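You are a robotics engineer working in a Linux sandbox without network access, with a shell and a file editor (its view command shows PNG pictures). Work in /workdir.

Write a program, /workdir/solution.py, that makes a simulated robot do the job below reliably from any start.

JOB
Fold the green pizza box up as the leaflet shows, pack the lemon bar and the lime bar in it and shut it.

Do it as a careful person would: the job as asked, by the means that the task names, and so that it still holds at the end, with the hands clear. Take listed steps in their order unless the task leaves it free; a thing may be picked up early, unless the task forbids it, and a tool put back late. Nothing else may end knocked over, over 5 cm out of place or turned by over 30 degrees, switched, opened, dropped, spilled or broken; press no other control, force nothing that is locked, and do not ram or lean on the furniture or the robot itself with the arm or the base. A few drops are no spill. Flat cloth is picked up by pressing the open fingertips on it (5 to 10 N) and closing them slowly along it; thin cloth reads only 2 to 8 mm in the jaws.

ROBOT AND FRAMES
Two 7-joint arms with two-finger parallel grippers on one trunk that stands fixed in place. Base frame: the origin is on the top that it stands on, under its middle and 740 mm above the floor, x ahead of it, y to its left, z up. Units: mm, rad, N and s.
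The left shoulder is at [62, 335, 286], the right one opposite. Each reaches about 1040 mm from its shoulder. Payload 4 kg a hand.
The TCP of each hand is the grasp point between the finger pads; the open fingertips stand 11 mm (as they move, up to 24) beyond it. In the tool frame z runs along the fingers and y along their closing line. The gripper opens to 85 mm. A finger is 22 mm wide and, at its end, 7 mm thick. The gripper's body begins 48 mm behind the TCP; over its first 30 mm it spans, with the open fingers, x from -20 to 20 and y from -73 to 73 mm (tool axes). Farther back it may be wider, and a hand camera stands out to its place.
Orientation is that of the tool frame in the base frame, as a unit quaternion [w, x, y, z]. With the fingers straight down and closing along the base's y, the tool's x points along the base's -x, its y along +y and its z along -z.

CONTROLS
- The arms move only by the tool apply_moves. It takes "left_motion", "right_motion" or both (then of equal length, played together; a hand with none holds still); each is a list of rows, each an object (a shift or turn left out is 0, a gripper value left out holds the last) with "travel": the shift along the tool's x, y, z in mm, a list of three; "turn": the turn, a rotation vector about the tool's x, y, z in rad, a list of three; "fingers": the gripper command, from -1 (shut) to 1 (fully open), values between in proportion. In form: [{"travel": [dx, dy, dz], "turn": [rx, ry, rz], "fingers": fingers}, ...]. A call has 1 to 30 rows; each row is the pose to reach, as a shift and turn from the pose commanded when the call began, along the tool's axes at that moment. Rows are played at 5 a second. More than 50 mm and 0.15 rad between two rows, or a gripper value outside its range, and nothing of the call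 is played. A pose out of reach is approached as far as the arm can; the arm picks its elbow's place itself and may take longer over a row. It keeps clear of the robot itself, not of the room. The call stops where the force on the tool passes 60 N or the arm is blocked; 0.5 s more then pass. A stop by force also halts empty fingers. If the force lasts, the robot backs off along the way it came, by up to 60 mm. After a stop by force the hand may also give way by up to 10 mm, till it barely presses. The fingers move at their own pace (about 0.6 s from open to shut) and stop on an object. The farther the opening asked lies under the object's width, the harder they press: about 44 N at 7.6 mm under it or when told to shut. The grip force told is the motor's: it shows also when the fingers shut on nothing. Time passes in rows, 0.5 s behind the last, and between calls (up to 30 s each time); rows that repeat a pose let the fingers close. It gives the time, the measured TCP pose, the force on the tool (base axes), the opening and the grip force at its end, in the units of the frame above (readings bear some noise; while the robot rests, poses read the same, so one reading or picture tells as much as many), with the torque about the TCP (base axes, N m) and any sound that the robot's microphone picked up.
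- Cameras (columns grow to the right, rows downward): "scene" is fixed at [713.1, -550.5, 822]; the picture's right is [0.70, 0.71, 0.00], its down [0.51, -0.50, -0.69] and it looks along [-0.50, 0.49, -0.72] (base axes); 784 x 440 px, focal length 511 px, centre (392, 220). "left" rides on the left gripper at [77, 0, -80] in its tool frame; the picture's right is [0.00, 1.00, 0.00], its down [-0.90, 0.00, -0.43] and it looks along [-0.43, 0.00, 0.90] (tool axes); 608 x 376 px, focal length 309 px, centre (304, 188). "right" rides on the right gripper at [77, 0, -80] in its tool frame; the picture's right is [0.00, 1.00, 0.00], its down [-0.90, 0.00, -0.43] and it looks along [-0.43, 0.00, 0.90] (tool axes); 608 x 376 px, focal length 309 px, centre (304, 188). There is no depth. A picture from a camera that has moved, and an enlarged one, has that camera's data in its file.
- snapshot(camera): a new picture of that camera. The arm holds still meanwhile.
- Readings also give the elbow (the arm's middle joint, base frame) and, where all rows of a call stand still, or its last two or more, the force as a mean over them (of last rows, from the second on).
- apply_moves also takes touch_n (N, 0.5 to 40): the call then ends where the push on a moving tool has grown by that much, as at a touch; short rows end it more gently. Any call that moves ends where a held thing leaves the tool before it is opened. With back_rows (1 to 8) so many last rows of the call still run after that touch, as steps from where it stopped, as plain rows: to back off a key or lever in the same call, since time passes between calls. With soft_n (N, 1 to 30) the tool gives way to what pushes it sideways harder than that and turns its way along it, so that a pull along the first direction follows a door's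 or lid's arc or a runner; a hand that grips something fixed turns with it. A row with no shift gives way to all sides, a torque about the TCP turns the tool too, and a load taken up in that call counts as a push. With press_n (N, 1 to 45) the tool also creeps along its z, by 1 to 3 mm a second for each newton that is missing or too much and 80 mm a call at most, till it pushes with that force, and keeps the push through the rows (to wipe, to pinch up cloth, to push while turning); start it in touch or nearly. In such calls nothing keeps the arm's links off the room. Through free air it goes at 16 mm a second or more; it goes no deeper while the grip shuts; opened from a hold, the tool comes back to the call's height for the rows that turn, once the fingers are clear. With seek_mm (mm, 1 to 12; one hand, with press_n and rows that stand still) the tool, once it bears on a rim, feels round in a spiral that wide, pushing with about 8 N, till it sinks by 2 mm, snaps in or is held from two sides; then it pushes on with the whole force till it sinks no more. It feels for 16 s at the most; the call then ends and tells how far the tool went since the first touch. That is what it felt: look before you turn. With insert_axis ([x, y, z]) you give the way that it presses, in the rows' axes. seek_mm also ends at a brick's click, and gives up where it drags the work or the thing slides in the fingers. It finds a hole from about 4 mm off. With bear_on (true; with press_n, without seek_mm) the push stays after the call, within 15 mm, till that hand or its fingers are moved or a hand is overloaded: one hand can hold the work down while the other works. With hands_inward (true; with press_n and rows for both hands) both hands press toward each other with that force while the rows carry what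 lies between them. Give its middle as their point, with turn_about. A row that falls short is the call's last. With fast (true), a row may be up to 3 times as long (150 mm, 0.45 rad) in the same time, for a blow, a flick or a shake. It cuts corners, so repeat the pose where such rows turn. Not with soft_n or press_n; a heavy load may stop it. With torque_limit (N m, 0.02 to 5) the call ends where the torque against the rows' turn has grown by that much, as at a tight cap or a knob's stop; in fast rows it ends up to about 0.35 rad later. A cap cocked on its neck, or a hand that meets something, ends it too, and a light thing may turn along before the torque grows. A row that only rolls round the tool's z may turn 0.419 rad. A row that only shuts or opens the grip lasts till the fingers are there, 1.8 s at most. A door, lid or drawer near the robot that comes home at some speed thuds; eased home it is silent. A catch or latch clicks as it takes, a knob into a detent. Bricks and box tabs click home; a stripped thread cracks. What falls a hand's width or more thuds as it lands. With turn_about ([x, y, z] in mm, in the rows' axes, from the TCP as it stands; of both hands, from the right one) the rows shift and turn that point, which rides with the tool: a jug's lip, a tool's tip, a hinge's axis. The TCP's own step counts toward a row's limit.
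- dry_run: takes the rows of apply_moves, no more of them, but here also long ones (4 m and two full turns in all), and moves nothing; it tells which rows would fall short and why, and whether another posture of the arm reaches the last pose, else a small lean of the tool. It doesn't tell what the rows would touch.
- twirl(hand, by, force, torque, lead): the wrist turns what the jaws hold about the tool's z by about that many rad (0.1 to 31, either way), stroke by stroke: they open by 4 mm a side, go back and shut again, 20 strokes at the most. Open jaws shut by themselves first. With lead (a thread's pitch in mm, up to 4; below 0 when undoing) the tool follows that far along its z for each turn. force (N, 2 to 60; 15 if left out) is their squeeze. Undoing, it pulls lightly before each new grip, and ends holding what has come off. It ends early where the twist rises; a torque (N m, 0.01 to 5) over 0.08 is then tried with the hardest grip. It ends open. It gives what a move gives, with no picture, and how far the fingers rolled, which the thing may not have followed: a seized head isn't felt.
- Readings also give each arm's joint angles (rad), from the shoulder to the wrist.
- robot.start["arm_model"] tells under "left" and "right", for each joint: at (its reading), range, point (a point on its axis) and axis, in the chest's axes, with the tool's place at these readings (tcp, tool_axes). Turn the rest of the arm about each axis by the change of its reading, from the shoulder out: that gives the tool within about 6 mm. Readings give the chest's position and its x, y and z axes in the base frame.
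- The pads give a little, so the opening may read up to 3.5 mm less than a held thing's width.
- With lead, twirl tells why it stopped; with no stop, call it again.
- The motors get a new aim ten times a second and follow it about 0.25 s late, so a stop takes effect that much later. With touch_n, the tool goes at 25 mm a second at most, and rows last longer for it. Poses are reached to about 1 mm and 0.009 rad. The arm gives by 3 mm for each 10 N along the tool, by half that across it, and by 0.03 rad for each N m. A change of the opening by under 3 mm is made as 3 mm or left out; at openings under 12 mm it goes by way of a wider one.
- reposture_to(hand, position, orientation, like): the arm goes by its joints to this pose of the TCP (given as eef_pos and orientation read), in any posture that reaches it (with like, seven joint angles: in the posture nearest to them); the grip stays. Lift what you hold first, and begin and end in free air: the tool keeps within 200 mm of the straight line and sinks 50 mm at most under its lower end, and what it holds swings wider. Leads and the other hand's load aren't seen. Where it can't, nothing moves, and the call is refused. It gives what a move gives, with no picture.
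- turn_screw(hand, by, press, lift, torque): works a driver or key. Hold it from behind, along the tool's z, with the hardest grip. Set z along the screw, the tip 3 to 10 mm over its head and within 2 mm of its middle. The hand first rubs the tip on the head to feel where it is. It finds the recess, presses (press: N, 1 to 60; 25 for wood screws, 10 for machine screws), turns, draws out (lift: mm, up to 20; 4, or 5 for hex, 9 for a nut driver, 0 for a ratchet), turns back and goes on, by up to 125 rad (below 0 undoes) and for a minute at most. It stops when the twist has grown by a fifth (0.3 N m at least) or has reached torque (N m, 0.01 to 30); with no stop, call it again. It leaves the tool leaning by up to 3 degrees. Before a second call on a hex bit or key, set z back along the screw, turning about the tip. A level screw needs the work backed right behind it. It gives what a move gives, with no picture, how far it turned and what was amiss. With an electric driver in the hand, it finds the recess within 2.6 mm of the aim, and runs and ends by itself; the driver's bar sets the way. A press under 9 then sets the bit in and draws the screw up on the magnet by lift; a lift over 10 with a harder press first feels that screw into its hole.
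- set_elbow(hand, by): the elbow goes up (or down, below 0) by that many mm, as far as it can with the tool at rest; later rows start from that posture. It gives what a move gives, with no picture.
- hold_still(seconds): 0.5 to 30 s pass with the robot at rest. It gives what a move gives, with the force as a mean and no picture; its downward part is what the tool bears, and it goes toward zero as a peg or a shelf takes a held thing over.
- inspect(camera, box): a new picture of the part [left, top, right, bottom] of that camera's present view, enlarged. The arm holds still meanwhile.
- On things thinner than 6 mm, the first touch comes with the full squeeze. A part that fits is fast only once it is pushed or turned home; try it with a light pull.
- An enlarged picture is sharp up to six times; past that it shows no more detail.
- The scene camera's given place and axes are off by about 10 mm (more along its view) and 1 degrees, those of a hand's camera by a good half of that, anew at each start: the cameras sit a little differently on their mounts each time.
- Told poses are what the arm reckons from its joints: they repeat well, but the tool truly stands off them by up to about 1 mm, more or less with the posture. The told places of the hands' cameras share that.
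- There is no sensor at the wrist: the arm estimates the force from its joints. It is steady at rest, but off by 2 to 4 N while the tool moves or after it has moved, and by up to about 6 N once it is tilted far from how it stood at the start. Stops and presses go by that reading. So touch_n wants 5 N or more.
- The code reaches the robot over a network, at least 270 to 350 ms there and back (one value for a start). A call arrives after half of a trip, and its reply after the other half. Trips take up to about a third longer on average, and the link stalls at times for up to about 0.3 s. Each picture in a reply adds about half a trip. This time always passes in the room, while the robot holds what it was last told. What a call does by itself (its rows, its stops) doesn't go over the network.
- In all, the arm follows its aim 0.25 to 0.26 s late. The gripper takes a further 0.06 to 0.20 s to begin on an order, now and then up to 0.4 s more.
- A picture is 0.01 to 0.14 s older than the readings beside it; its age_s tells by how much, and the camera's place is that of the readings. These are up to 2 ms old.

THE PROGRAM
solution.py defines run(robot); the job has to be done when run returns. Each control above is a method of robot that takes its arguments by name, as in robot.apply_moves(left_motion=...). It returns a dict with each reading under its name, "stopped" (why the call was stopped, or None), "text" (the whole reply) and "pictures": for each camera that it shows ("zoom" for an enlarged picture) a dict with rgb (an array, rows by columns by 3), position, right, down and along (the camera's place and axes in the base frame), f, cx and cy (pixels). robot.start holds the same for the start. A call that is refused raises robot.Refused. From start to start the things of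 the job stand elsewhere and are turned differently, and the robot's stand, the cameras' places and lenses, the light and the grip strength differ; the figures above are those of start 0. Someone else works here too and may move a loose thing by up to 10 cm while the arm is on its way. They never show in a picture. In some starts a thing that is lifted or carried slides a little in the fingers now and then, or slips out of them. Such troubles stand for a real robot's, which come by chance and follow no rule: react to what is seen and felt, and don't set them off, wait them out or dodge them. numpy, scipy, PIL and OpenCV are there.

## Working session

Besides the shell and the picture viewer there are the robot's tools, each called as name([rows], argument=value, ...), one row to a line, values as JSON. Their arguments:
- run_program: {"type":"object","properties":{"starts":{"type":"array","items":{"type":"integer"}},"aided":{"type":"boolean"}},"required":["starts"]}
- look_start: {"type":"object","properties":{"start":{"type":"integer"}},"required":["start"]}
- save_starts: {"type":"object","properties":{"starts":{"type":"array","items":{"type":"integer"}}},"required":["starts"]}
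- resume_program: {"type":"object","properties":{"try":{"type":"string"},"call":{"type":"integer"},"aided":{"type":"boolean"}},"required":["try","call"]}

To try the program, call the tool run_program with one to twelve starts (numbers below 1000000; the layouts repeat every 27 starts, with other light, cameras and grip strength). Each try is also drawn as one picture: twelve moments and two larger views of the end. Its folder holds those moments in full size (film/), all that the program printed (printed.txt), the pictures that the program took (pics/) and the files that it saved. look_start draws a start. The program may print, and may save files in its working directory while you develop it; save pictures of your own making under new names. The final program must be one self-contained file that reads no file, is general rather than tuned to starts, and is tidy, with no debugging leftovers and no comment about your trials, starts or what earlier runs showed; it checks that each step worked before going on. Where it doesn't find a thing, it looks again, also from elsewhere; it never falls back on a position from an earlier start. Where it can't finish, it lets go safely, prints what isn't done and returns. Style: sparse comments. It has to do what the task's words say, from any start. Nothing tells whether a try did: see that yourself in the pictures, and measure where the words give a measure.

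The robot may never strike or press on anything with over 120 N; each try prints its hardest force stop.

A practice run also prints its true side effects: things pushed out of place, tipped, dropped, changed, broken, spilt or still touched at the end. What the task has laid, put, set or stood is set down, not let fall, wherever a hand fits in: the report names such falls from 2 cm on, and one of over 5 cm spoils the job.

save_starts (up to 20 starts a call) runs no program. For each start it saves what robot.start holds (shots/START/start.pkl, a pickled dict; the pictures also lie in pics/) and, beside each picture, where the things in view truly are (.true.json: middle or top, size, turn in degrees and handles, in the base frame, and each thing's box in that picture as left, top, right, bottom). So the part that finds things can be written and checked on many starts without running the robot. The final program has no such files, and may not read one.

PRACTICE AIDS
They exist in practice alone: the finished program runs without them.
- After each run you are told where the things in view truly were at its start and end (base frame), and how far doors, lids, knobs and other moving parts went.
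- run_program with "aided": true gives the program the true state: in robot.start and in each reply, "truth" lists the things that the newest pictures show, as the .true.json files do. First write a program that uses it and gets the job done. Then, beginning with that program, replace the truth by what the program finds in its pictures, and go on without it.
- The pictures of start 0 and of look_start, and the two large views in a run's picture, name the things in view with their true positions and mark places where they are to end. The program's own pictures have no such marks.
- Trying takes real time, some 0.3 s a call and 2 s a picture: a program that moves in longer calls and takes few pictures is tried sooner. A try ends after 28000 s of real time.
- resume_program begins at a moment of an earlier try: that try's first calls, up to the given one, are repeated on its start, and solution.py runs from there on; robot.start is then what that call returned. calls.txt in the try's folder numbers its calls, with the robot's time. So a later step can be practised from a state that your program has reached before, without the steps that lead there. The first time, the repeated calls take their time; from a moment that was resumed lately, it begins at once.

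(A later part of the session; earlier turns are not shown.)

```bash
cd /workdir; cat src/a_geom.py | head -c 29000
```

```text
"""Folds the green pizza box, packs the lemon bar and the lime bar in it and shuts it."""
import collections
import contextlib
import functools
import itertools
import re
from typing import NamedTuple

import cv2
import numpy as np
from scipy import ndimage, optimize
from scipy.spatial import cKDTree
from scipy.spatial.transform import Rotation

HANDS = ("left", "right")
SIDE = {"left": 1, "right": -1}
OTHER = {"left": "right", "right": "left"}
UP = np.array([0.0, 0.0, 1.0])


class Trouble(Exception):
    pass


class NoWay(Trouble):
    pass


class DeadEnd(Trouble):
    pass


# ---------------------------------------------------------------- geometry (mm, degrees)

def sin(a):
    return np.sin(np.radians(a))


def cos(a):
    return np.cos(np.radians(a))


def first(items):
    return items[0]


def angle_of(x, y):
    return np.degrees(np.arctan2(y, x))


def wrap(a, period=360):
    return (a + period / 2) % period - period / 2


def norm(v):
    return np.sqrt(np.einsum("...i,...i->...", v, v))


def turn(v):
    return Rotation.from_rotvec(np.radians(np.reshape(v, (-1, 3)))).as_matrix().reshape(np.shape(v) + (3,))


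def turn_of(R):
    return np.degrees(Rotation.from_matrix(R).as_rotvec())


def yaw(a):
    return turn(np.multiply.outer(a, UP))


def tool(heading, lean=(0, 0)):
    """Fingers down, camera toward the heading, wrist leaning toward the vector lean."""
    return turn(np.asarray(lean, float) @ [[0, 1, 0], [-1, 0, 0]]) @ yaw(heading) @ np.diag([1.0, -1.0, -1.0])


def stance(R):
    """Heading and lean of tool orientations."""
    back = -R[..., 2]
    x = R[..., 0] - (back + UP) * (R[..., 2, 0] / (1 + back[..., 2]))[..., None]
    flat = norm(back[..., :2]) + 1e-9
    return angle_of(x[..., 0], x[..., 1]), back[..., :2] * (angle_of(back[..., 2], flat) / flat)[..., None]


class Pose(NamedTuple):
    p: np.ndarray
    R: np.ndarray
    w: float = 0.0

    def raised(self, dz):
        return self._replace(p=self.p + dz * UP)

    def opened(self, w):
        return self._replace(w=w)

    def placed(self, spot):
        """From the frame of a thing at spot (x, y, yaw) into the base frame."""
        return Pose(place(self.p, spot), yaw(spot[2]) @ self.R, self.w)

    def mirrored(self, sx):
        M = np.diag([sx, 1, 1])
        return Pose(M @ self.p, M @ self.R @ np.diag([1, sx, 1]), self.w)


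def place(points, spot):
    return np.asarray(points, float) @ yaw(spot[2]).T + [spot[0], spot[1], 0]


def place_all(points, spots):
    moved = points.reshape(-1, 3) @ yaw(spots[:, 2]).swapaxes(1, 2) + (spots * [1, 1, 0])[:, None]
    return moved.reshape(len(spots), *points.shape)


def unplace(points, spot):
    return (np.asarray(points, float) - [spot[0], spot[1], 0]) @ yaw(spot[2])


def between(poses, step, twist=8.0):
    """Rows that lead in straight lines from the first pose through the others."""
    rows = []
    for a, b in zip(poses, poses[1:]):
        d = turn_of(a.R.T @ b.R)
        n = max(1, int(np.ceil(max(norm(b.p - a.p) / step, norm(d) / twist) - 1e-6)))
        rows += [Pose(a.p + (b.p - a.p) * k / n, a.R @ turn(d * k / n), b.w) for k in range(1, n + 1)]
    return rows


# ---------------------------------------------------------------- the robot's shape

UPPER_ARM, FOREARM, WRIST = 420.8, 314.4, 309.5
LENS = np.array([77.0, 0.0, -80.0])
LENS_TILT = 25.6


def shoulder(hand):
    return np.array([62.0, 335.0 * SIDE[hand], 286.0])


def tip_reach(w):
    return np.sqrt(57.5 ** 2 - (w / 2 - 5.5) ** 2) - 33


def tip_at(x, y, z, R, edge=0.0, w=0.0):
    """Pose with the fingertip (or its edge along the tool's x) over x, y and its lowest corner at height z."""
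    t = tip_reach(w)
    corners = np.array([[a, b, t] for a in (-11, 11) for b in (-w / 2 - 6.5, w / 2 + 6.5)]) @ R.T
    p = np.array([x, y, 0.0]) - R @ [edge, 0, t]
    p[2] = z - corners[:, 2].min()
    return Pose(p, R, w)


def lens_at(point, heading):
    """Pose with the hand camera at point, looking straight down."""
    R = tool(heading) @ turn([0, LENS_TILT, 0])
    return Pose(np.asarray(point, float) - R @ LENS, R)


def hand_balls(w):
    """Balls (x, y, z, radius) that fill the hand, in the tool frame; the first four are the pads."""
    t, half = tip_reach(w), w / 2
    paired = [(0, half + 1, t - 11, 11), (0, half + 4, t - 27, 12), (0, half + 9, t - 49, 19),
              (0, 27 + 0.6 * half, -43, 19), (0, 44 + 0.24 * half, -63, 19), (-33, 14, -105, 24), (54, 28, -161, 21)]
    single = [(0, 0, -58, 20), (78, 0, -91, 20), (52, 0, -105, 14), (54, 0, -161, 21), (0, 0, -104, 42)]
    single += [(0, 0, z, 45) for z in range(-135, -311, -35)]
    return np.array([(x, s * y, z, r) for x, y, z, r in paired for s in (-1, 1)] + single, float)


def balls_of(poses):
    """Centres (pose, ball, xyz) and radii of the hand's balls."""
    return np.array([hand_balls(q.w)[:, :3] @ q.R.T + q.p for q in poses]), hand_balls(0)[:, 3]


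def arm_shape(hand, p, R):
    """Elbow and wrist with the elbow up, the roll of the last joint, and the slack to the arm's limits."""
    wrist = p - WRIST * R[..., 2]
    d = wrist - shoulder(hand)
    far, out, bearing = norm(d), norm(d[..., :2]), angle_of(d[..., 0], d[..., 1])
    bend = np.clip((UPPER_ARM ** 2 + far ** 2 - FOREARM ** 2) / (2 * UPPER_ARM * far), -1, 1)
    rise = angle_of(out, d[..., 2]) + np.degrees(np.arccos(bend))
    elbow = shoulder(hand) + UPPER_ARM * np.stack([cos(rise) * cos(bearing), cos(rise) * sin(bearing), sin(rise)], -1)
    nod = np.degrees(np.arccos(np.clip(((wrist - elbow) * R[..., 2]).sum(-1) / FOREARM, -1, 1)))
    roll = wrap(stance(R)[0] - bearing)
    slack = np.minimum.reduce([far - 245, 725 - far, out - 90, 2 * (112 - nod), 168 - abs(roll), 2 * (168 - abs(bearing))])
    return elbow, wrist, roll, slack


def cramped(hand, p, R):
    """Whether the upper arm is upright or tipped back; on the way there the arm may twist into another posture."""
    elbow, wrist = (point[..., :2] - shoulder(hand)[:2] for point in arm_shape(hand, p, R)[:2])
    return (elbow * wrist).sum(-1) < 40 * norm(wrist)


def arm_balls(hand, elbow, wrist):
    top = shoulder(hand)
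    centres = [top + (elbow - top) * k for k in (0.37, 0.58, 0.79, 1.0)] + [elbow + (wrist - elbow) * k for k in (0.25, 0.5, 0.75, 1.0)]
    return np.stack(centres, -2), np.full(8, 55.0)


def joints_for(hand, pose):
    elbow, wrist, roll, _ = arm_shape(hand, pose.p, pose.R)
    d = wrist - shoulder(hand)
    bearing = angle_of(d[0], d[1])
    out = np.array([cos(bearing), sin(bearing), 0])
    slopes = [angle_of(v[2], v @ out) % 360 for v in (elbow - shoulder(hand), wrist - elbow, pose.R[:, 2])]
    slopes[0] = wrap(slopes[0])
    return np.radians([-SIDE[hand] * bearing, slopes[0], 0, slopes[1] - slopes[0], 0, slopes[2] - slopes[1], -SIDE[hand] * roll])


def ball_gap(a, ra, b, rb):
    return (norm(a[..., :, None, :] - b[..., None, :, :]) - ra[:, None] - rb).min((-1, -2))


def trunk_gap(P):
    """Distance from points to the mast and the arms' columns."""
    x, y, z = P[..., 0], abs(P[..., 1]), P[..., 2]
    foot = np.hypot(np.maximum(np.hypot(x + 5, y) - 48, 0), np.maximum(z - 120, 0))
    bracket = norm(np.maximum(np.stack([abs(x + 30) - 100, y - 25, abs(z - 83) - 13], -1), 0))
    k = np.clip((-0.29 * (x + 5) + 0.957 * (z - 95)), 0, 900)
    pole = norm(np.stack([x + 5 + 0.29 * k, y, z - 95 - 0.957 * k], -1)) - 30
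    column = np.hypot(np.hypot(x - 60, y - 330), np.maximum(z - 286, 0)) - np.interp(z, [200, 250], [47, 58])
    return np.minimum.reduce([foot, bracket, pole, column])


# ---------------------------------------------------------------- the box
# Box frame: origin under the middle of the floor, y toward the lid. Outlines are those of the flat blank.

CARD = 3.0
SIDE_X, END_Y, WALL, LID_X, LID_LENGTH, FLAP = 76.5, 81.5, 51.0, 72.0, 152.5, 43.0
FLAP_Y = END_Y + WALL + LID_LENGTH
BAR = np.array([109.0, 49.0, 19.0])


def both_halves(half):
    return [(-x, y) for x, y in half[::-1]] + half


def panel_table():
    """name: (parent, outline); the hinge is the outline's closing edge."""
    table = {
        "floor": (None, [(-76.5, -81.5), (76.5, -81.5), (76.5, 81.5), (-76.5, 81.5)]),
        "front": ("floor", both_halves([(77, -132.5), (77, -81.5)])),
        "rim": ("front", both_halves([(73, -139.8), (73, -132.5)])),
        "inner": ("rim", both_halves([(25, -188), (27, -191.2), (57, -191.2), (59, -188), (71, -188), (73, -139.8)])),
        "back": ("floor", both_halves([(76.5, 132.5), (76.5, 81.5)])),
        "lid": ("back", both_halves([(72, 285), (72, 132.5)])),
        "flap": ("lid", both_halves([(56, 328), (67.5, 285)])),
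    }
    for sx in (-1, 1):
        table["side", sx] = ("floor", [(sx * x, y) for x, y in [(76.5, -78), (127.5, -78), (127.5, 78), (76.5, 78)]])
        wing = [(72, 139), (90, 147), (104, 161), (112, 175), (115, 187), (115, 263), (72, 279)]
        table["wing", sx] = ("lid", [(sx * x, y) for x, y in wing])
        for sy in (-1, 1):
            ear = [(79.5, 78), (79.5, 137), (115.5, 137), (125.5, 117), (125.5, 78)]
            table["ear", sx, sy] = (("side", sx), [(sx * x, sy * y) for x, y in ear])
    return {name: (parent, np.array([(x, y, CARD / 2) for x, y in outline])) for name, (parent, outline) in table.items()}


PANELS = panel_table()


def folded(angles):
    """name: (R, t) that takes the flat panel to its place in the box frame."""
    moves = {"floor": (np.eye(3), np.zeros(3))}
    for name, (parent, outline) in PANELS.items():
        if parent:
            axis = (outline[-1] - outline[0]) / norm(outline[-1] - outline[0])
            axis *= np.sign(np.cross(axis, outline.mean(0) - outline[0])[2])
            R = turn(axis * angles.get(name, 0))
            Rp, tp = moves[parent]
            moves[name] = (Rp @ R, Rp @ (outline[0] - R @ outline[0]) + tp)
    return moves


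def inside(outline, P):
    a, b = outline[:, :2], np.roll(outline[:, :2], -1, 0)
    x, y = P[..., 0, None], P[..., 1, None]
    spans = (a[:, 1] > y) != (b[:, 1] > y)
    return (spans & (x < a[:, 0] + (y - a[:, 1]) * (b[:, 0] - a[:, 0]) / (b[:, 1] - a[:, 1] + 1e-9))).sum(-1) % 2 == 1


def along_edge(a, b, step, ends=0.0):
    n = max(1, int(round(norm(b - a) / step)))
    return a + (b - a) * (np.arange(n)[:, None] + ends) / n


def box_points(angles, step=12.0, names=None, filled=True):
    points = []
    for name, (R, t) in folded(angles).items():
        if names is None or name in names:
            outline = PANELS[name][1]
            flat = [along_edge(a, b, step) for a, b in zip(outline, np.roll(outline, -1, 0))]
            if filled:
                lo, hi = outline.min(0), outline.max(0)
                grid = np.mgrid[lo[0] + step / 2:hi[0]:step, lo[1] + step / 2:hi[1]:step, CARD / 2:CARD:CARD].reshape(3, -1).T
                flat.append(grid[inside(outline, grid)])
            points.append(np.vstack(flat) @ R.T + t)
    return np.vstack(points)
```

```bash
cd /workdir; cat src/b_vision.py | head -c 29900
```

```text
# ---------------------------------------------------------------- seeing

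AREA = (-320, -800, 720, 960)


def robot_balls(reading, poses):
    balls = [(-5, 0, 25, 56), (-5, 0, 70, 45)] + [(x, 0, 83, 36) for x in range(-110, 51, 20)]
    balls += [(-5 - 0.29 * k, 0, 95 + 0.957 * k, 34) for k in range(0, 600, 25)]
    for h in HANDS:
        balls += [(60, 330 * SIDE[h], z, 54) for z in range(10, 290, 25)]
        hand = hand_balls(poses[h].w)
        balls += np.c_[hand[:, :3] @ poses[h].R.T + poses[h].p, hand[:, 3] + 3].tolist()
        chain = [shoulder(h), np.array(reading[h + "_elbow"], float), poses[h].p - WRIST * poses[h].R[:, 2]]
        balls += [(*c, 66) for a, b in zip(chain, chain[1:]) for c in along_edge(a, b, 30)]
    return np.array(balls, float)


class View:
    """A picture. mount holds the camera's own error: a shift and a turn in its axes."""

    def __init__(self, picture, mount, balls):
        self.told = np.array(picture["position"], float), np.array([picture[k] for k in ("right", "down", "along")], float)
        self.f, self.centre, self.mount = picture["f"], np.array([picture["cx"], picture["cy"]]) - 0.5, mount
        self.rgb = cv2.GaussianBlur(np.asarray(picture["rgb"], np.float32), (0, 0), 0.7)
        r, g, b = np.moveaxis(self.rgb + 4, -1, 0)
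        self.green = (g - r) / (g + r)
        self.card = (self.green > 0.13) & (g > 0.97 * b) & (b > 0.75 * r) & (g > 16)
        self.bar = {"lemon": (g > 0.76 * r) & (g < 0.97 * r) & (b < 0.5 * g) & (g > 45),
                    "lime": (g > 1.03 * r) & (g < 1.4 * r) & (r > 1.04 * b) & (g > 1.16 * b) & (g > 45)}
        self.open = np.ones(g.shape, np.uint8)
        eye, axes = self.frame()
        ring = np.linspace(0, 360, 16, endpoint=False)
        for centre, radius in zip((balls[:, :3] - eye) @ axes.T, balls[:, 3]):
            far = norm(centre)
            if far > radius + 8 and centre[2] > 0:
                u = np.cross(centre, [0.6, 0.8, 0.01])
                u, v = u / norm(u), np.cross(centre / far, u / norm(u))
                rim = centre + np.multiply.outer(cos(ring), u) * radius * 1.05 + np.multiply.outer(sin(ring), v) * radius * 1.05
                uv = self.centre + self.f * rim[:, :2] / np.maximum(rim[:, 2:], 0.1 * far)
                cv2.fillConvexPoly(self.open, np.round(uv).astype(np.int32), 0)
        self.greenness = np.float32(self.open * (2.0 * self.card - 1))

    def frame(self, mount=None):
        mount = self.mount if mount is None else mount
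        eye, axes = self.told
        return eye + mount[:3] @ axes, turn(mount[3:]) @ axes

    def project(self, P, mount=None):
        eye, axes = self.frame(mount)
        d = (P - eye) @ axes.T
        return self.centre + self.f * d[..., :2] / np.maximum(d[..., 2:], 1e-3)

    def ground(self, uv, z=0.0):
        eye, axes = self.frame()
        rays = np.c_[(uv - self.centre) / self.f, np.ones(len(uv))] @ axes
        return eye + rays * ((z - eye[2]) / np.minimum(rays[:, 2:], -1e-3))

    def read(self, image, uv, smooth=False):
        """Values of an image at pixel places; 0 outside."""
        if smooth:
            return ndimage.map_coordinates(image, [uv[..., 1], uv[..., 0]], order=1)
        u, v = np.moveaxis(np.round(np.clip(uv, -2, 4000)).astype(int), -1, 0)
        within = (u >= 0) & (v >= 0) & (u < image.shape[1]) & (v < image.shape[0])
        return image[v * within, u * within] * within.reshape(within.shape + (1,) * (image.ndim - 2))


def covered(eye, P, moves, skip=None):
    """Whether the line from the eye to each point (box frame) meets a panel; past the point too with skip None."""
    hit = np.zeros(len(P), bool)
    for name, (R, t) in moves.items():
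        a, b = (eye - t) @ R, (P - t) @ R
        k = (CARD / 2 - a[2]) / (b[:, 2] - a[2] + 1e-9)
        near = (k > 0) if skip is None else (k > 0) & ((1 - k) * norm(b - a) > skip)
        hit |= near & inside(PANELS[name][1], a + (b - a) * k[:, None])
    return hit


class Rims:
    """Points along the panels' edges, with the directions along the edge and out of the panel."""

    def __init__(self):
        rows = []
        for i, (name, (_, outline)) in enumerate(PANELS.items()):
            joined = [o[[0, -1]] for parent, o in PANELS.values() if parent == name] + ([outline[[0, -1]]] if name != "floor" else [])
            for a, b in zip(outline, np.roll(outline, -1, 0)):
                along = (b - a) / norm(b - a)
                out = np.cross(along, UP)
                out = out if not inside(outline, (a + b) / 2 + 0.3 * out) else -out
                for p in along_edge(a, b, 7, 0.5) if norm(b - a) > 9 else []:
                    hinge = any(norm(p - c) + norm(p - d) < norm(c - d) + 0.05 for c, d in joined)
                    rows.append((i, hinge, *p, *along, *out))
        rows = np.array(rows)
        self.panel, self.hinge = rows[:, 0].astype(int), rows[:, 1] > 0
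        self.p, self.along, self.out = rows[:, 2:5], rows[:, 5:8], rows[:, 8:]

    def posed(self, moves):
        R, t = (np.array([moves[name][k] for name in PANELS])[self.panel] for k in (0, 1))
        p, along, out = (np.einsum("nij,nj->ni", R, v) for v in (self.p, self.along, self.out))
        return p + t, along, out, R[:, :, 2]


RIMS = Rims()


def edge_marks(view, spot, angles, reach):
    """Where the green ends in the picture, near the model's edges: indices, offsets, pixels, normals, and the edges tried."""
    moves = folded(angles)
    p, along, out, face = RIMS.posed(moves)
    eye = unplace(view.frame()[0], spot)
    ray = (p - eye) / norm(p - eye)[:, None]
    across = np.cross(along, ray)
    across *= (np.sign((across * out).sum(1)) / np.maximum(norm(across), 1e-6))[:, None]
    facing = (face * ray).sum(1)
    shift = CARD / 2 * np.where(RIMS.hinge[:, None], across, -np.sign(facing)[:, None] * face)
    q = p + shift
    pixel = norm(q - eye) / view.f
    cut_shows = ~RIMS.hinge & (-(out * ray).sum(1) * CARD > 1.3 * pixel)
    usable = (abs(facing) > 0.2) & (abs((along * ray).sum(1)) < 0.9) & ~covered(eye, q - 2 * across, moves, 9)
    usable &= cut_shows | ~(covered(eye, q + 3 * across, moves) | covered(eye, q + (3 + 2 * pixel)[:, None] * across, moves))
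    uv = view.project(place(q, spot))
    t = view.project(place(q + along, spot)) - uv
    t /= np.maximum(norm(t), 1e-6)[:, None]
    normal = t[:, ::-1] * [1, -1]
    normal *= np.sign(((view.project(place(q + across, spot)) - uv) * normal).sum(1))[:, None]
    steps = np.arange(-reach - 2, reach + 2.1, 0.5)
    line = uv[:, None] + steps[:, None] * normal[:, None]
    tried = np.flatnonzero(usable & view.read(view.open, line[:, ::4]).all(1))
    line, t = line[tried], t[tried, None]
    level = np.mean([view.read(view.rgb[..., 1] - view.rgb[..., 0], line + k * t, True) for k in (-1.5, 0, 1.5)], 0)
    green = np.mean([view.read(view.green, line + k * t, True) for k in (-1.5, 0, 1.5)], 0)
    fall = level[:, 3:-5] - level[:, 5:-3]
    ends = (green[:, :-8] > 0.12) & (green[:, 5:-3:].clip(max=green[:, 7:-1]) < 0.6 * green[:, :-8])
    score = fall * ends * (1 - 0.4 * abs(steps[4:-4]) / reach)
    k, rows = score[:, 1:-1].argmax(1) + 1, np.arange(len(tried))
    a, b, c = fall[rows, k - 1], fall[rows, k], fall[rows, k + 1]
    found = (score[rows, k] > 2) & (b >= np.maximum(a, c))
    offset = steps[4:-4][k] + 0.25 * (a - c) / np.minimum(a - 2 * b + c, -1e-6)
    marks = uv[tried] + offset[:, None] * normal[tried]
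    return tried[found], shift[tried][found], marks[found], normal[tried][found], tried


class Fit(NamedTuple):
    spot: np.ndarray
    angles: dict
    share: float
    doubt: float
    seen: dict


def fit_box(views, spot, angles, loose=(), mounts=(), reaches=(10, 5, 3, 2)):
    """Draws the model's edges onto those in the pictures, by moving it, turning the loose hinges and mending the mounts."""
    loose, start = list(loose), np.r_[spot, [angles.get(name, 0) for name in loose], np.ravel(mounts)]
    spread = np.r_[60, 60, 20, [25] * len(loose), [6, 6, 6, 0.6, 0.6, 0.6] * len(mounts)]
    n, x = 3 + len(loose), start.copy()

    def misses(x):
        p = RIMS.posed(folded({**angles, **dict(zip(loose, x[3:n]))}))[0]
        mended = {id(m): x[n + 6 * i:n + 6 * i + 6] for i, m in enumerate(mounts)}
        return np.concatenate([((v.project(place(p[i] + shift, x[:3]), mended.get(id(v.mount))) - uv) * normal).sum(1)
                               for v, (i, shift, uv, normal, _) in zip(views, marks)])

    for reach in reaches:
        marks = [edge_marks(v, x[:3], {**angles, **dict(zip(loose, x[3:n]))}, reach) for v in views]
        for _ in range(4):
            miss = misses(x)
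            J = np.stack([(misses(x + d) - miss) / 0.01 for d in np.eye(len(x)) * 0.01], 1)
            weight = 1 / (1 + (miss / (0.25 * reach)) ** 2) ** 2 / 4
            H = J.T @ (J * weight[:, None]) + np.diag(spread ** -2.0)
            x = x - np.linalg.solve(H, J.T @ (weight * miss) + (x - start) / spread ** 2)
        for i, m in enumerate(mounts):
            m[:] = x[n + 6 * i:n + 6 * i + 6]
    good = np.concatenate([m[0] for m in marks])[abs(misses(x)) < 1.2]
    tried = np.concatenate([m[4] for m in marks])
    sigma = np.sqrt(np.diag(np.linalg.inv(H)))
    free_edge = ~RIMS.hinge
    seen = {name: (int(((RIMS.panel == i) & free_edge)[good].sum()), int(((RIMS.panel == i) & free_edge)[tried].sum())) for i, name in enumerate(PANELS)}
    return Fit(x[:3], {**angles, **dict(zip(loose, x[3:n]))}, len(good) / max(len(tried), 1), norm(sigma[:3] * [1, 1, 2]), seen)


def likeness(views, spot, angles):
    """How well the pictures bear out the model: its edges, and the green that it covers."""
    total = 0.0
    for v in views:
        found, *_, tried = edge_marks(v, spot, angles, 3)
        mask = np.zeros(v.open.shape, np.uint8)
        for name, (R, t) in folded(angles).items():
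            cv2.fillPoly(mask, [np.round(v.project(place(PANELS[name][1] @ R.T + t, spot)).clip(-9e3, 9e3)).astype(np.int32)], 1)
        total += 1.5 * len(found) - 0.5 * len(tried) + v.greenness[mask > 0].sum() / 300
    return total


def search_hinges(views, spot, guesses, ranges):
    """The likeliest angles: from each guess, the hinges are swept in turn through their ranges."""
    results = []
    for angles in guesses:
        score = likeness(views, spot, angles)
        for name, (low, high) in ranges.items():
            trials = [{**angles, name: a} for a in np.arange(low, high, 4.0)]
            score, angles = max([(score + 2, angles)] + [(likeness(views, spot, trial), trial) for trial in trials], key=first)
        results.append((score, angles))
    return max(results, key=first)[1]


def search_box(views, spot, angles, span, swing):
    """The place near spot where the model covers the most green."""
    points = box_points(angles, 28)
    evidence = [cv2.blur(v.greenness, (5, 5)) for v in views]
    for shifts, turns in (np.arange(-span, span + 1, 14), np.arange(-swing, swing + 1, 6)), (np.arange(-12, 13, 3), np.arange(-4.5, 5, 1.5)):
        spots = spot + np.array(list(itertools.product(shifts, shifts, turns)), float)
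        P = place_all(points, spots).astype(np.float32)
        score = sum(v.read(e, v.project(P)).mean(1) for v, e in zip(views, evidence))
        spot = spots[score.argmax()]
    return spot, score.max()


def ground_cells(z, cell):
    return np.mgrid[AREA[0]:AREA[2]:cell, AREA[1]:AREA[3]:cell, z:z + 1].transpose(1, 2, 0, 3)[:, :, :, 0].astype(float)


def evidence(views, mask, points):
    """From -1 to 1: how many of the views that see each point find it in their mask."""
    seen, hits = (sum(v.read(v.open * k(v), v.project(points)).astype(float) for v in views) for k in (lambda v: 1, mask))
    return (2 * hits - seen) / np.maximum(seen, 1)


def best_match(signs, cells, shape, size, turns):
    """Score and spot where a shape covers the most signs and leaves the fewest around it."""
    cell = norm(cells[0, 1] - cells[0, 0])
    n = int(size / cell)
    grid = np.moveaxis(np.mgrid[-n:n + 1, -n:n + 1, 0:1][..., 0] * cell, 0, -1)
    matches = []
    for a in turns:
        within = shape(grid @ yaw(a))
        kernel = 2.0 * within - ndimage.binary_dilation(within, iterations=3)
        score = cv2.filter2D(signs, -1, kernel, borderType=cv2.BORDER_CONSTANT) / abs(kernel).sum()
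        k = np.unravel_index(score.argmax(), score.shape)
        matches.append((score[k], np.r_[cells[k][:2], a]))
    return max(matches, key=first)


def find_blank(views):
    cells = ground_cells(CARD, 8)
    shape = lambda P: np.any([inside(outline, P) for _, outline in PANELS.values()], 0)
    score, spot = best_match(evidence(views, lambda v: v.card, cells), cells, shape, 360, range(-180, 180, 4))
    return fit_box(views, spot, {}, reaches=(12, 8, 8)).spot if score > 0.5 else None


def bar_points(step=12.0):
    nx, ny = (int(np.ceil(size / step)) + 1 for size in BAR[:2])
    return np.mgrid[-0.5:0.5:nx * 1j, -0.5:0.5:ny * 1j, 1:2].reshape(3, -1).T * BAR


def find_bar(views, name, near=None, span=170, floor=0.0):
    """Spot of a bar that lies flat, its long side along x, or None."""
    shape = lambda P: (abs(P[..., :2]) < BAR[:2] / 2).all(-1)
    cells = ground_cells(BAR[2] + floor, 4)
    if near is not None:
        cells = cells[abs(cells[:, 0, 0] - near[0]) < span][:, abs(cells[0, :, 1] - near[1]) < span]
    votes = [v.read(v.open * (v.bar[name] - 0.3), v.project(cells)) for v in views]
    score, spot = best_match(np.sign(np.sum(votes, 0)), cells, shape, 76, range(-90, 90, 6))
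    if score < 0.6:
        return None
    patch = np.mgrid[-70:70.1:2, -40:40.1:2, floor + 7:floor + 19:11].reshape(3, -1).T
    ramp = np.clip((BAR[:2] / 2 - abs(patch[:, :2])).min(-1) / 3, -1, 1)
    images = [cv2.blur(np.float32(v.open * (2.0 * v.bar[name] - 1)), (3, 3)) for v in views]
    miss = lambda s: -sum(v.read(image, v.project(place(patch, s)), True) @ ramp for v, image in zip(views, images))
    return optimize.minimize(miss, spot, method="Nelder-Mead", options={"initial_simplex": spot + 3 * np.eye(4, 3), "xatol": 0.2, "fatol": 1}).x


class Room:
    """The table top and the free space over it, from what the pictures show to be bare."""
    CELL, TOP = 8, 320

    def __init__(self, views, box, bars):
        cells = ground_cells(0, self.CELL)
        blank = np.any([inside(outline, unplace(cells, box)) for _, outline in PANELS.values()], 0)
        ring = ndimage.binary_dilation(blank, iterations=7) & ~ndimage.binary_dilation(blank, iterations=2)
        levels = np.arange(0, self.TOP, self.CELL)
        voxels = (cells[:, :, None] + np.multiply.outer(levels, UP)).astype(np.float32)
        free, wood = np.zeros(voxels.shape[:3], bool), []
        for v in views:
            same = [(w, w.project(cells[ring])) for w in views if w.mount is v.mount]
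            usual = np.median(np.vstack([w.read(w.rgb, uv)[w.read(w.open, uv) > 0] for w, uv in same]), 0) + 4
            red = cv2.blur(v.green, (5, 5)) * (usual[1] + usual[0]) / (usual[1] - usual[0])
            things = np.zeros_like(v.open)
            for P in [place(o, box) for _, o in PANELS.values()] + [place(np.r_[bar_points(), bar_points() * [1, 1, 0]], s) for s in bars]:
                cv2.fillConvexPoly(things, cv2.convexHull(np.round(v.project(P).clip(-4000, 4000)).astype(np.int32)), 1)
            things = cv2.dilate(things, np.ones((13, 13), np.uint8)) > 0
            bare = (red > 0.33) & (red < 1.9) | things & ndimage.binary_dilation(v.card | v.bar["lemon"] | v.bar["lime"], iterations=9)
            bare = ndimage.binary_opening(bare & (v.open > 0), iterations=3)
            free |= v.read(bare, v.project(voxels))
            woodiness = np.where(things, 1, red - 0.5 * np.log((v.rgb[..., 1] + 4) / usual[1]))
            wood.append(np.where(v.read(bare, v.project(cells)), v.read(woodiness, v.project(cells)), np.nan))
        self.table = self.table_edges(np.ma.masked_invalid(wood).mean(0), cells, np.array([box, *bars])[:, :2])
        free[:, :, 0] |= blank | (trunk_gap(cells + 80 * UP) < 45)
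        height = np.where(free.any(2), levels[free.argmax(2)], self.TOP)
        self.build(np.where(self.support(cells) > 0, ndimage.grey_opening(height, 3), ndimage.grey_opening(height, 9)))

    def build(self, height):
        cells, levels = ground_cells(0, self.CELL), np.arange(0, 800, self.CELL)
        self.height = height
        self.field = (ndimage.distance_transform_edt(levels >= height[..., None]).astype(np.float32) - 0.5) * self.CELL
        self.flat = self.field[:, :, :1].copy()
        for k, z in enumerate(levels):
            self.field[:, :, k] = np.minimum(self.field[:, :, k], trunk_gap(cells + z * UP))

    @staticmethod
    def table_edges(wood, cells, known):
        """Lowest and highest x and y of the table: where the wood first ends beyond the things that lie on it."""
        edges = np.zeros((2, 2))
        for axis, (lo, hi) in enumerate([(-420, 420), (-60, 240)]):
            places, across = np.moveaxis(cells, axis, 0)[:, 0, axis], np.moveaxis(cells, axis, 0)[0, :, 1 - axis]
            profile = np.ma.median(np.moveaxis(wood, axis, 0)[:, (across > lo) & (across < hi)], 1).filled(0)
            for end, sign in enumerate((-1, 1)):
                out, level = sign * places[::sign], profile[::sign]
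                drop = np.convolve(level, [-0.5, -0.5, 0, 0.5, 0.5], "same")
                peaks = (drop > 0.2) & (drop == ndimage.maximum_filter1d(drop, 5)) & (out > (sign * known[:, axis]).max() + 20)
                edges[end, axis] = sign * (out[peaks][0] if peaks.any() else out[-1])
        return edges

    def gap(self, P, flat=False):
        """Distance from points to the nearest standing thing; flat card passes under the robot's own feet."""
        field = self.flat if flat else self.field
        index = np.rint((P - [AREA[0], AREA[1], 0]) / self.CELL).astype(np.int32)
        return field.ravel()[np.ravel_multi_index(np.moveaxis(index, -1, 0), field.shape, mode="clip")]

    def support(self, P):
        """How far points lie inside the table's edges."""
        return np.minimum(P[..., :2] - self.table[0], self.table[1] - P[..., :2]).min(-1)
```

```bash
cd /workdir; cat src/c_arms.py src/e_plan.py | head -c 29900
```

```text
# ---------------------------------------------------------------- moving the arms

class Arms:
    def __init__(self, robot):
        self.robot, self.last = robot, robot.start
        self.aim = {h: self.pose(h) for h in HANDS}
        self.heard = ""

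    def pose(self, hand):
        w, x, y, z = self.last[hand + "_orientation"]
        return Pose(np.array(self.last[hand + "_eef_pos"], float), Rotation.from_quat([x, y, z, w]).as_matrix(), min(85, self.width(hand)))

    def width(self, hand):
        return self.last[hand + "_gripper_width"]

    def force(self, hand):
        return np.array(self.last[hand + "_contact_force"], float)

    def settle(self, hands):
        for h in hands:
            self.aim[h] = self.pose(h).opened(self.aim[h].w)

    def take(self, reply):
        self.last = reply
        self.heard += " ".join(line for line in reply["text"].split("\n") if line.startswith("heard"))

    def play(self, rows, carrying=False, **options):
        """Plays rows of poses; gives why it stopped early, or None."""
        n = max(map(len, rows.values()))
        rows = {h: r + r[-1:] * (n - len(r)) for h, r in rows.items()}
        for _ in range(n // 30 + 12):
            motion = {}
            for h, r in rows.items():
                p, R, _ = self.aim[h]
                motion[h + "_motion"] = [{"travel": ((q.p - p) @ R).tolist(), "turn": np.radians(turn_of(R.T @ q.R)).tolist(),
                                          "fingers": float(np.clip(q.w / 42.5 - 1, -1, 1))} for q in r[:30]]
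            self.take(self.robot.apply_moves(**motion, **options))
            why = self.last["stopped"]
            row = re.search(r"row (\d+)", why or "")
            done = int(row.group(1)) if row else min(30, len(rows[h]))
            for h, r in rows.items():
                self.aim[h] = r[done - 1]
            if "out of reach" in self.last["text"]:
                self.settle(rows)
                raise Trouble("a pose was out of reach")
            if why:
                self.settle(HANDS)
                if "held thing" not in why or carrying:
                    return why
                lead = {h: between([self.aim[h], r[done - 1]], 30) for h, r in rows.items()}
                n = max(map(len, lead.values()))
                rows = {h: lead[h] + lead[h][-1:] * (n - len(lead[h])) + r[done:] for h, r in rows.items()}
                continue
            rows = {h: r[30:] for h, r in rows.items()}
            if not rows[h]:
                return None
        return "stopped too often"

    def must(self, ways, step=30, carrying=False):
        """Straight lines through each hand's poses, at step mm a row."""
        why = self.play({h: between([self.aim[h], *way], step) for h, way in ways.items()}, carrying)
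        if why:
            raise Trouble(why)

    def grip(self, hand, w):
        self.play({hand: [self.aim[hand].opened(w)] * 3})

    def squeeze(self, hand, force, widths):
        """Closes on something soft in small steps, since a fast finger dents it; tells whether it is held."""
        for w in widths:
            self.grip(hand, w)
            if self.holds(hand, force):
                return True
        return False

    def holds(self, hand, force):
        return self.last[hand + "_gripper_force"] > force

    def bear_on(self, hand, force):
        down = (-UP @ self.aim[hand].R).tolist()
        self.play({hand: [self.aim[hand]] * 5}, press_n=force, bear_on=True, insert_axis=down)
        self.settle([hand])

    def wait(self, seconds):
        self.take(self.robot.hold_still(seconds=seconds))

    def reposture(self, hand, pose):
        x, y, z, w = Rotation.from_matrix(pose.R).as_quat().tolist()
        self.take(self.robot.reposture_to(hand=hand, position=pose.p.tolist(), orientation=[w, x, y, z],
                                          like=joints_for(hand, pose).tolist()))
        self.aim[hand] = pose.opened(self.aim[hand].w)
        if self.last["stopped"]:
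            self.settle(HANDS)
            raise Trouble(self.last["stopped"])

    def twisted(self, hand):
        stray = wrap(np.degrees(self.last[hand + "_joint angles"] - joints_for(hand, self.aim[hand])))
        return abs(stray[2]) > 62 or abs(stray[4]) > 100

    def mend_elbow(self, hand):
        if norm(arm_shape(hand, *self.aim[hand][:2])[0] - self.last[hand + "_elbow"]) > 110:
            self.take(self.robot.set_elbow(hand=hand, by=300))
            self.settle([hand])


# ---------------------------------------------------------------- planning: where the box has to lie, and which hand does what

def strain(margin, easy):
    return np.where(margin < 0, np.inf, 1.5 * np.clip(1 - margin / easy, 0, 1) ** 2)


def body(hand, p, R, w):
    """Balls of the hand and its arm, their radii, the slack of the joints and the roll of the last."""
    shape = hand_balls(w)
    elbow, wrist, roll, slack = arm_shape(hand, p, R)
    arm, radii = arm_balls(hand, elbow, wrist)
    return np.concatenate([p[..., None, :] + shape[:, :3] @ R.swapaxes(-1, -2), arm], -2), np.r_[shape[:, 3], radii], slack, roll


def box_gap(room, shapes, spots):
    """Room round the box at each spot; below zero also where it would hang too far over the table's edge."""
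    points = np.unique(np.round(np.vstack([box_points(shape, 30, filled=False) for shape in shapes])), axis=0)
    gap = room.support(spots) - 60
    for flat in (True, False):
        chosen, at = points[(points[:, 2] < 4) == flat], np.flatnonzero(gap > -20)
        if len(chosen):
            gap[at] = np.minimum(gap[at], room.gap(place_all(chosen, spots[at]), flat).min(1, initial=99) - 5)
    return gap


def way_cost(room, hand, way, spots):
    """Cost at each spot, and the balls of the arm and the hand's barrel there."""
    p, R = place_all(np.array([q.p for q in way.poses]), spots), yaw(spots[:, 2])[:, None] @ np.array([q.R for q in way.poses])
    elbow, wrist, roll, slack = arm_shape(hand, p, R)
    cost = way.cost + strain(np.where(np.ptp(roll, axis=1) < 180, slack.min(1), -1), 35)
    if way.footing:
        cost += strain(room.support(place_all(np.array(way.footing, float), spots)) - 12, 12)
    at = np.flatnonzero(cost < np.inf)
    balls, radii, _, _ = body(hand, p[at], R[at], max(q.w for q in way.poses))
    cost[at] += strain((room.gap(balls) - radii).min((1, 2)) - 4, 25)
    barrel = np.stack([p - 215 * R[..., 2], p - 120 * R[..., 2]], -2)
    return cost, np.concatenate([arm_balls(hand, elbow, wrist)[0], barrel], -2).astype(np.float32)


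def in_step(a, b):
    k = np.arange(max(len(a.poses), len(b.poses)))
    return np.minimum(k, len(a.poses) - 1), np.minimum(k, len(b.poses) - 1)


def pairings(step):
    """(cost, index, index) of the ways in which the two hands keep clear of each other."""
    if not hasattr(step, "pairs"):
        balls = [[balls_of(way.poses) for way in part] for part in step.parts]
        step.pairs = []
        for (i, a), (j, b) in itertools.product(*map(enumerate, step.parts)):
            if abs(a.line - b.line) < 120:
                k, m = in_step(a, b)
                gap = ball_gap(balls[0][i][0][k], balls[0][i][1], balls[1][j][0][m], balls[1][j][1]).min()
                if gap > 2:
                    step.pairs.append((float(strain(gap, 16)) + ((a.line - b.line) / 80) ** 2, i, j))
        step.pairs.sort(key=lambda pair: pair[0] + step.parts[0][pair[1]].cost + step.parts[1][pair[2]].cost)
    return step.pairs


def cast(room, step, spots):
    """The least cost of a step with the box at each spot, and the hands and ways that give it."""
    total, roles = strain(box_gap(room, step.shapes, spots), 15), [None] * len(spots)
    at = np.flatnonzero(total < np.inf)
    best, chosen, options = np.full(len(at), np.inf), np.zeros(len(at), int), []
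    cost_of = functools.cache(lambda hand, part, i: way_cost(room, hand, step.parts[part][i], spots[at]))
    pairs = pairings(step) if len(step.parts) > 1 else [(0, i, None) for i in range(len(step.parts[0]))]
    for (cost, i, j), hand in itertools.product(pairs if len(at) else [], HANDS):
        own, arm = cost_of(hand, 0, i)
        option = {hand: step.parts[0][i]}
        if j is not None and (own + cost < best).any():
            option[OTHER[hand]] = step.parts[1][j]
            other, other_arm = cost_of(OTHER[hand], 1, j)
            own = own + other + cost
            near, (k, m), radii = np.flatnonzero(own < best), in_step(*option.values()), np.r_[[55] * 8, 45, 45]
            own[near] += strain(ball_gap(arm[near][:, k], radii, other_arm[near][:, m], radii).min(1), 30)
        if len(option) == len(step.parts):
            chosen[own < best], best = len(options), np.minimum(own, best)
            options.append(option)
    total[at] += best
    for s, k in zip(at[best < np.inf], chosen[best < np.inf]):
        roles[s] = options[k]
    return total, roles


def bar_gap(points, spot):
    local = unplace(points, spot)
    return norm(np.maximum(abs(local) - BAR * [0.5, 0.5, 1], 0))


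def shift_cost(a, b):
    d = a[..., None, :] - b
    return 3 + norm(d[..., :2]) / 120 + abs(wrap(d[..., 2])) / 30


class Plan:
    """The cost of every step at every station of a grid, and of all that is left from there on."""

    def __init__(self, room, spot, order):
        grid = np.mgrid[60:361:15, -330:331:22, -60:61:12].reshape(3, -1).T + np.array([0, 0, round(spot[2] / 180) * 180.0])
        grid = grid[box_gap(room, [SIDES_UP], grid) > 0]
        casts = {step: cast(room, step, grid) for stage in order for step in stage}
        useful = np.min([cost for cost, _ in casts.values()], 0) < np.inf
        self.room, self.order, self.stations = room, order, grid[useful]
        self.own = {step: cost[useful] for step, (cost, _) in casts.items()}
        self.roles = {step: list(itertools.compress(roles, useful)) for step, (_, roles) in casts.items()}

    def reckon(self, bars):
        """Bars that lie in a step's way add to its cost, for they have to be put aside."""
        self.known, self.cost = {}, {}
        for step, own in self.own.items():
            at = np.flatnonzero(own < np.inf)
            self.cost[step] = own.copy()
            self.cost[step][at] += self.hindrance(step, self.stations[at], bars)

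    @staticmethod
    def hindrance(step, spots, bars):
        points = place_all(box_points(step.shapes[0], 40, filled=False), spots)
        return sum(0.6 * (bar_gap(points, bar).min(1) < 25) for bar in bars)

    def pending(self, left):
        return next(([step for step in stage if step in left] for stage in self.order if left.intersection(stage)), [])

    def ahead(self, left):
        """Cost of the steps that are left, for each station where the next of them may be done."""
        if not left:
            return np.zeros(len(self.stations))
        if left not in self.known:
            self.known[left] = np.min([self.cost[step] + self.onward(left - {step}, self.stations) for step in self.pending(left)], 0)
        return self.known[left]

    def onward(self, left, spots):
        """The same with the box at any spot, from where it may be shifted first."""
        if not left:
            return np.zeros(len(spots))
        ahead = self.ahead(left)
        good = np.argsort(ahead)[:250]
        nearest = cKDTree(self.stations / [15, 22, 12]).query(spots / [15, 22, 12], distance_upper_bound=0.9)[1]
        return np.minimum(np.r_[ahead, np.inf][nearest], (shift_cost(spots, self.stations[good]) + ahead[good]).min(1, initial=np.inf))

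    def choices(self, left, spot, bars, movable):
        """(cost, step, station or None for here, roles) for what to do next, the best first."""
        found = []
        for step in self.pending(left):
            cost, roles = cast(self.room, step, spot[None])
            cost = cost + self.hindrance(step, spot[None], bars) + np.minimum(self.onward(left - {step}, spot[None]), 1e3)
            found.append((cost[0], step, None, roles[0]))
            if movable:
                cost = self.cost[step] + shift_cost(spot, self.stations) + np.minimum(self.onward(left - {step}, self.stations), 1e3)
                found += [(cost[k], step, self.stations[k], self.roles[step][k]) for k in np.argsort(cost)[:60]]
        return sorted((choice for choice in found if choice[0] < np.inf), key=first)
```

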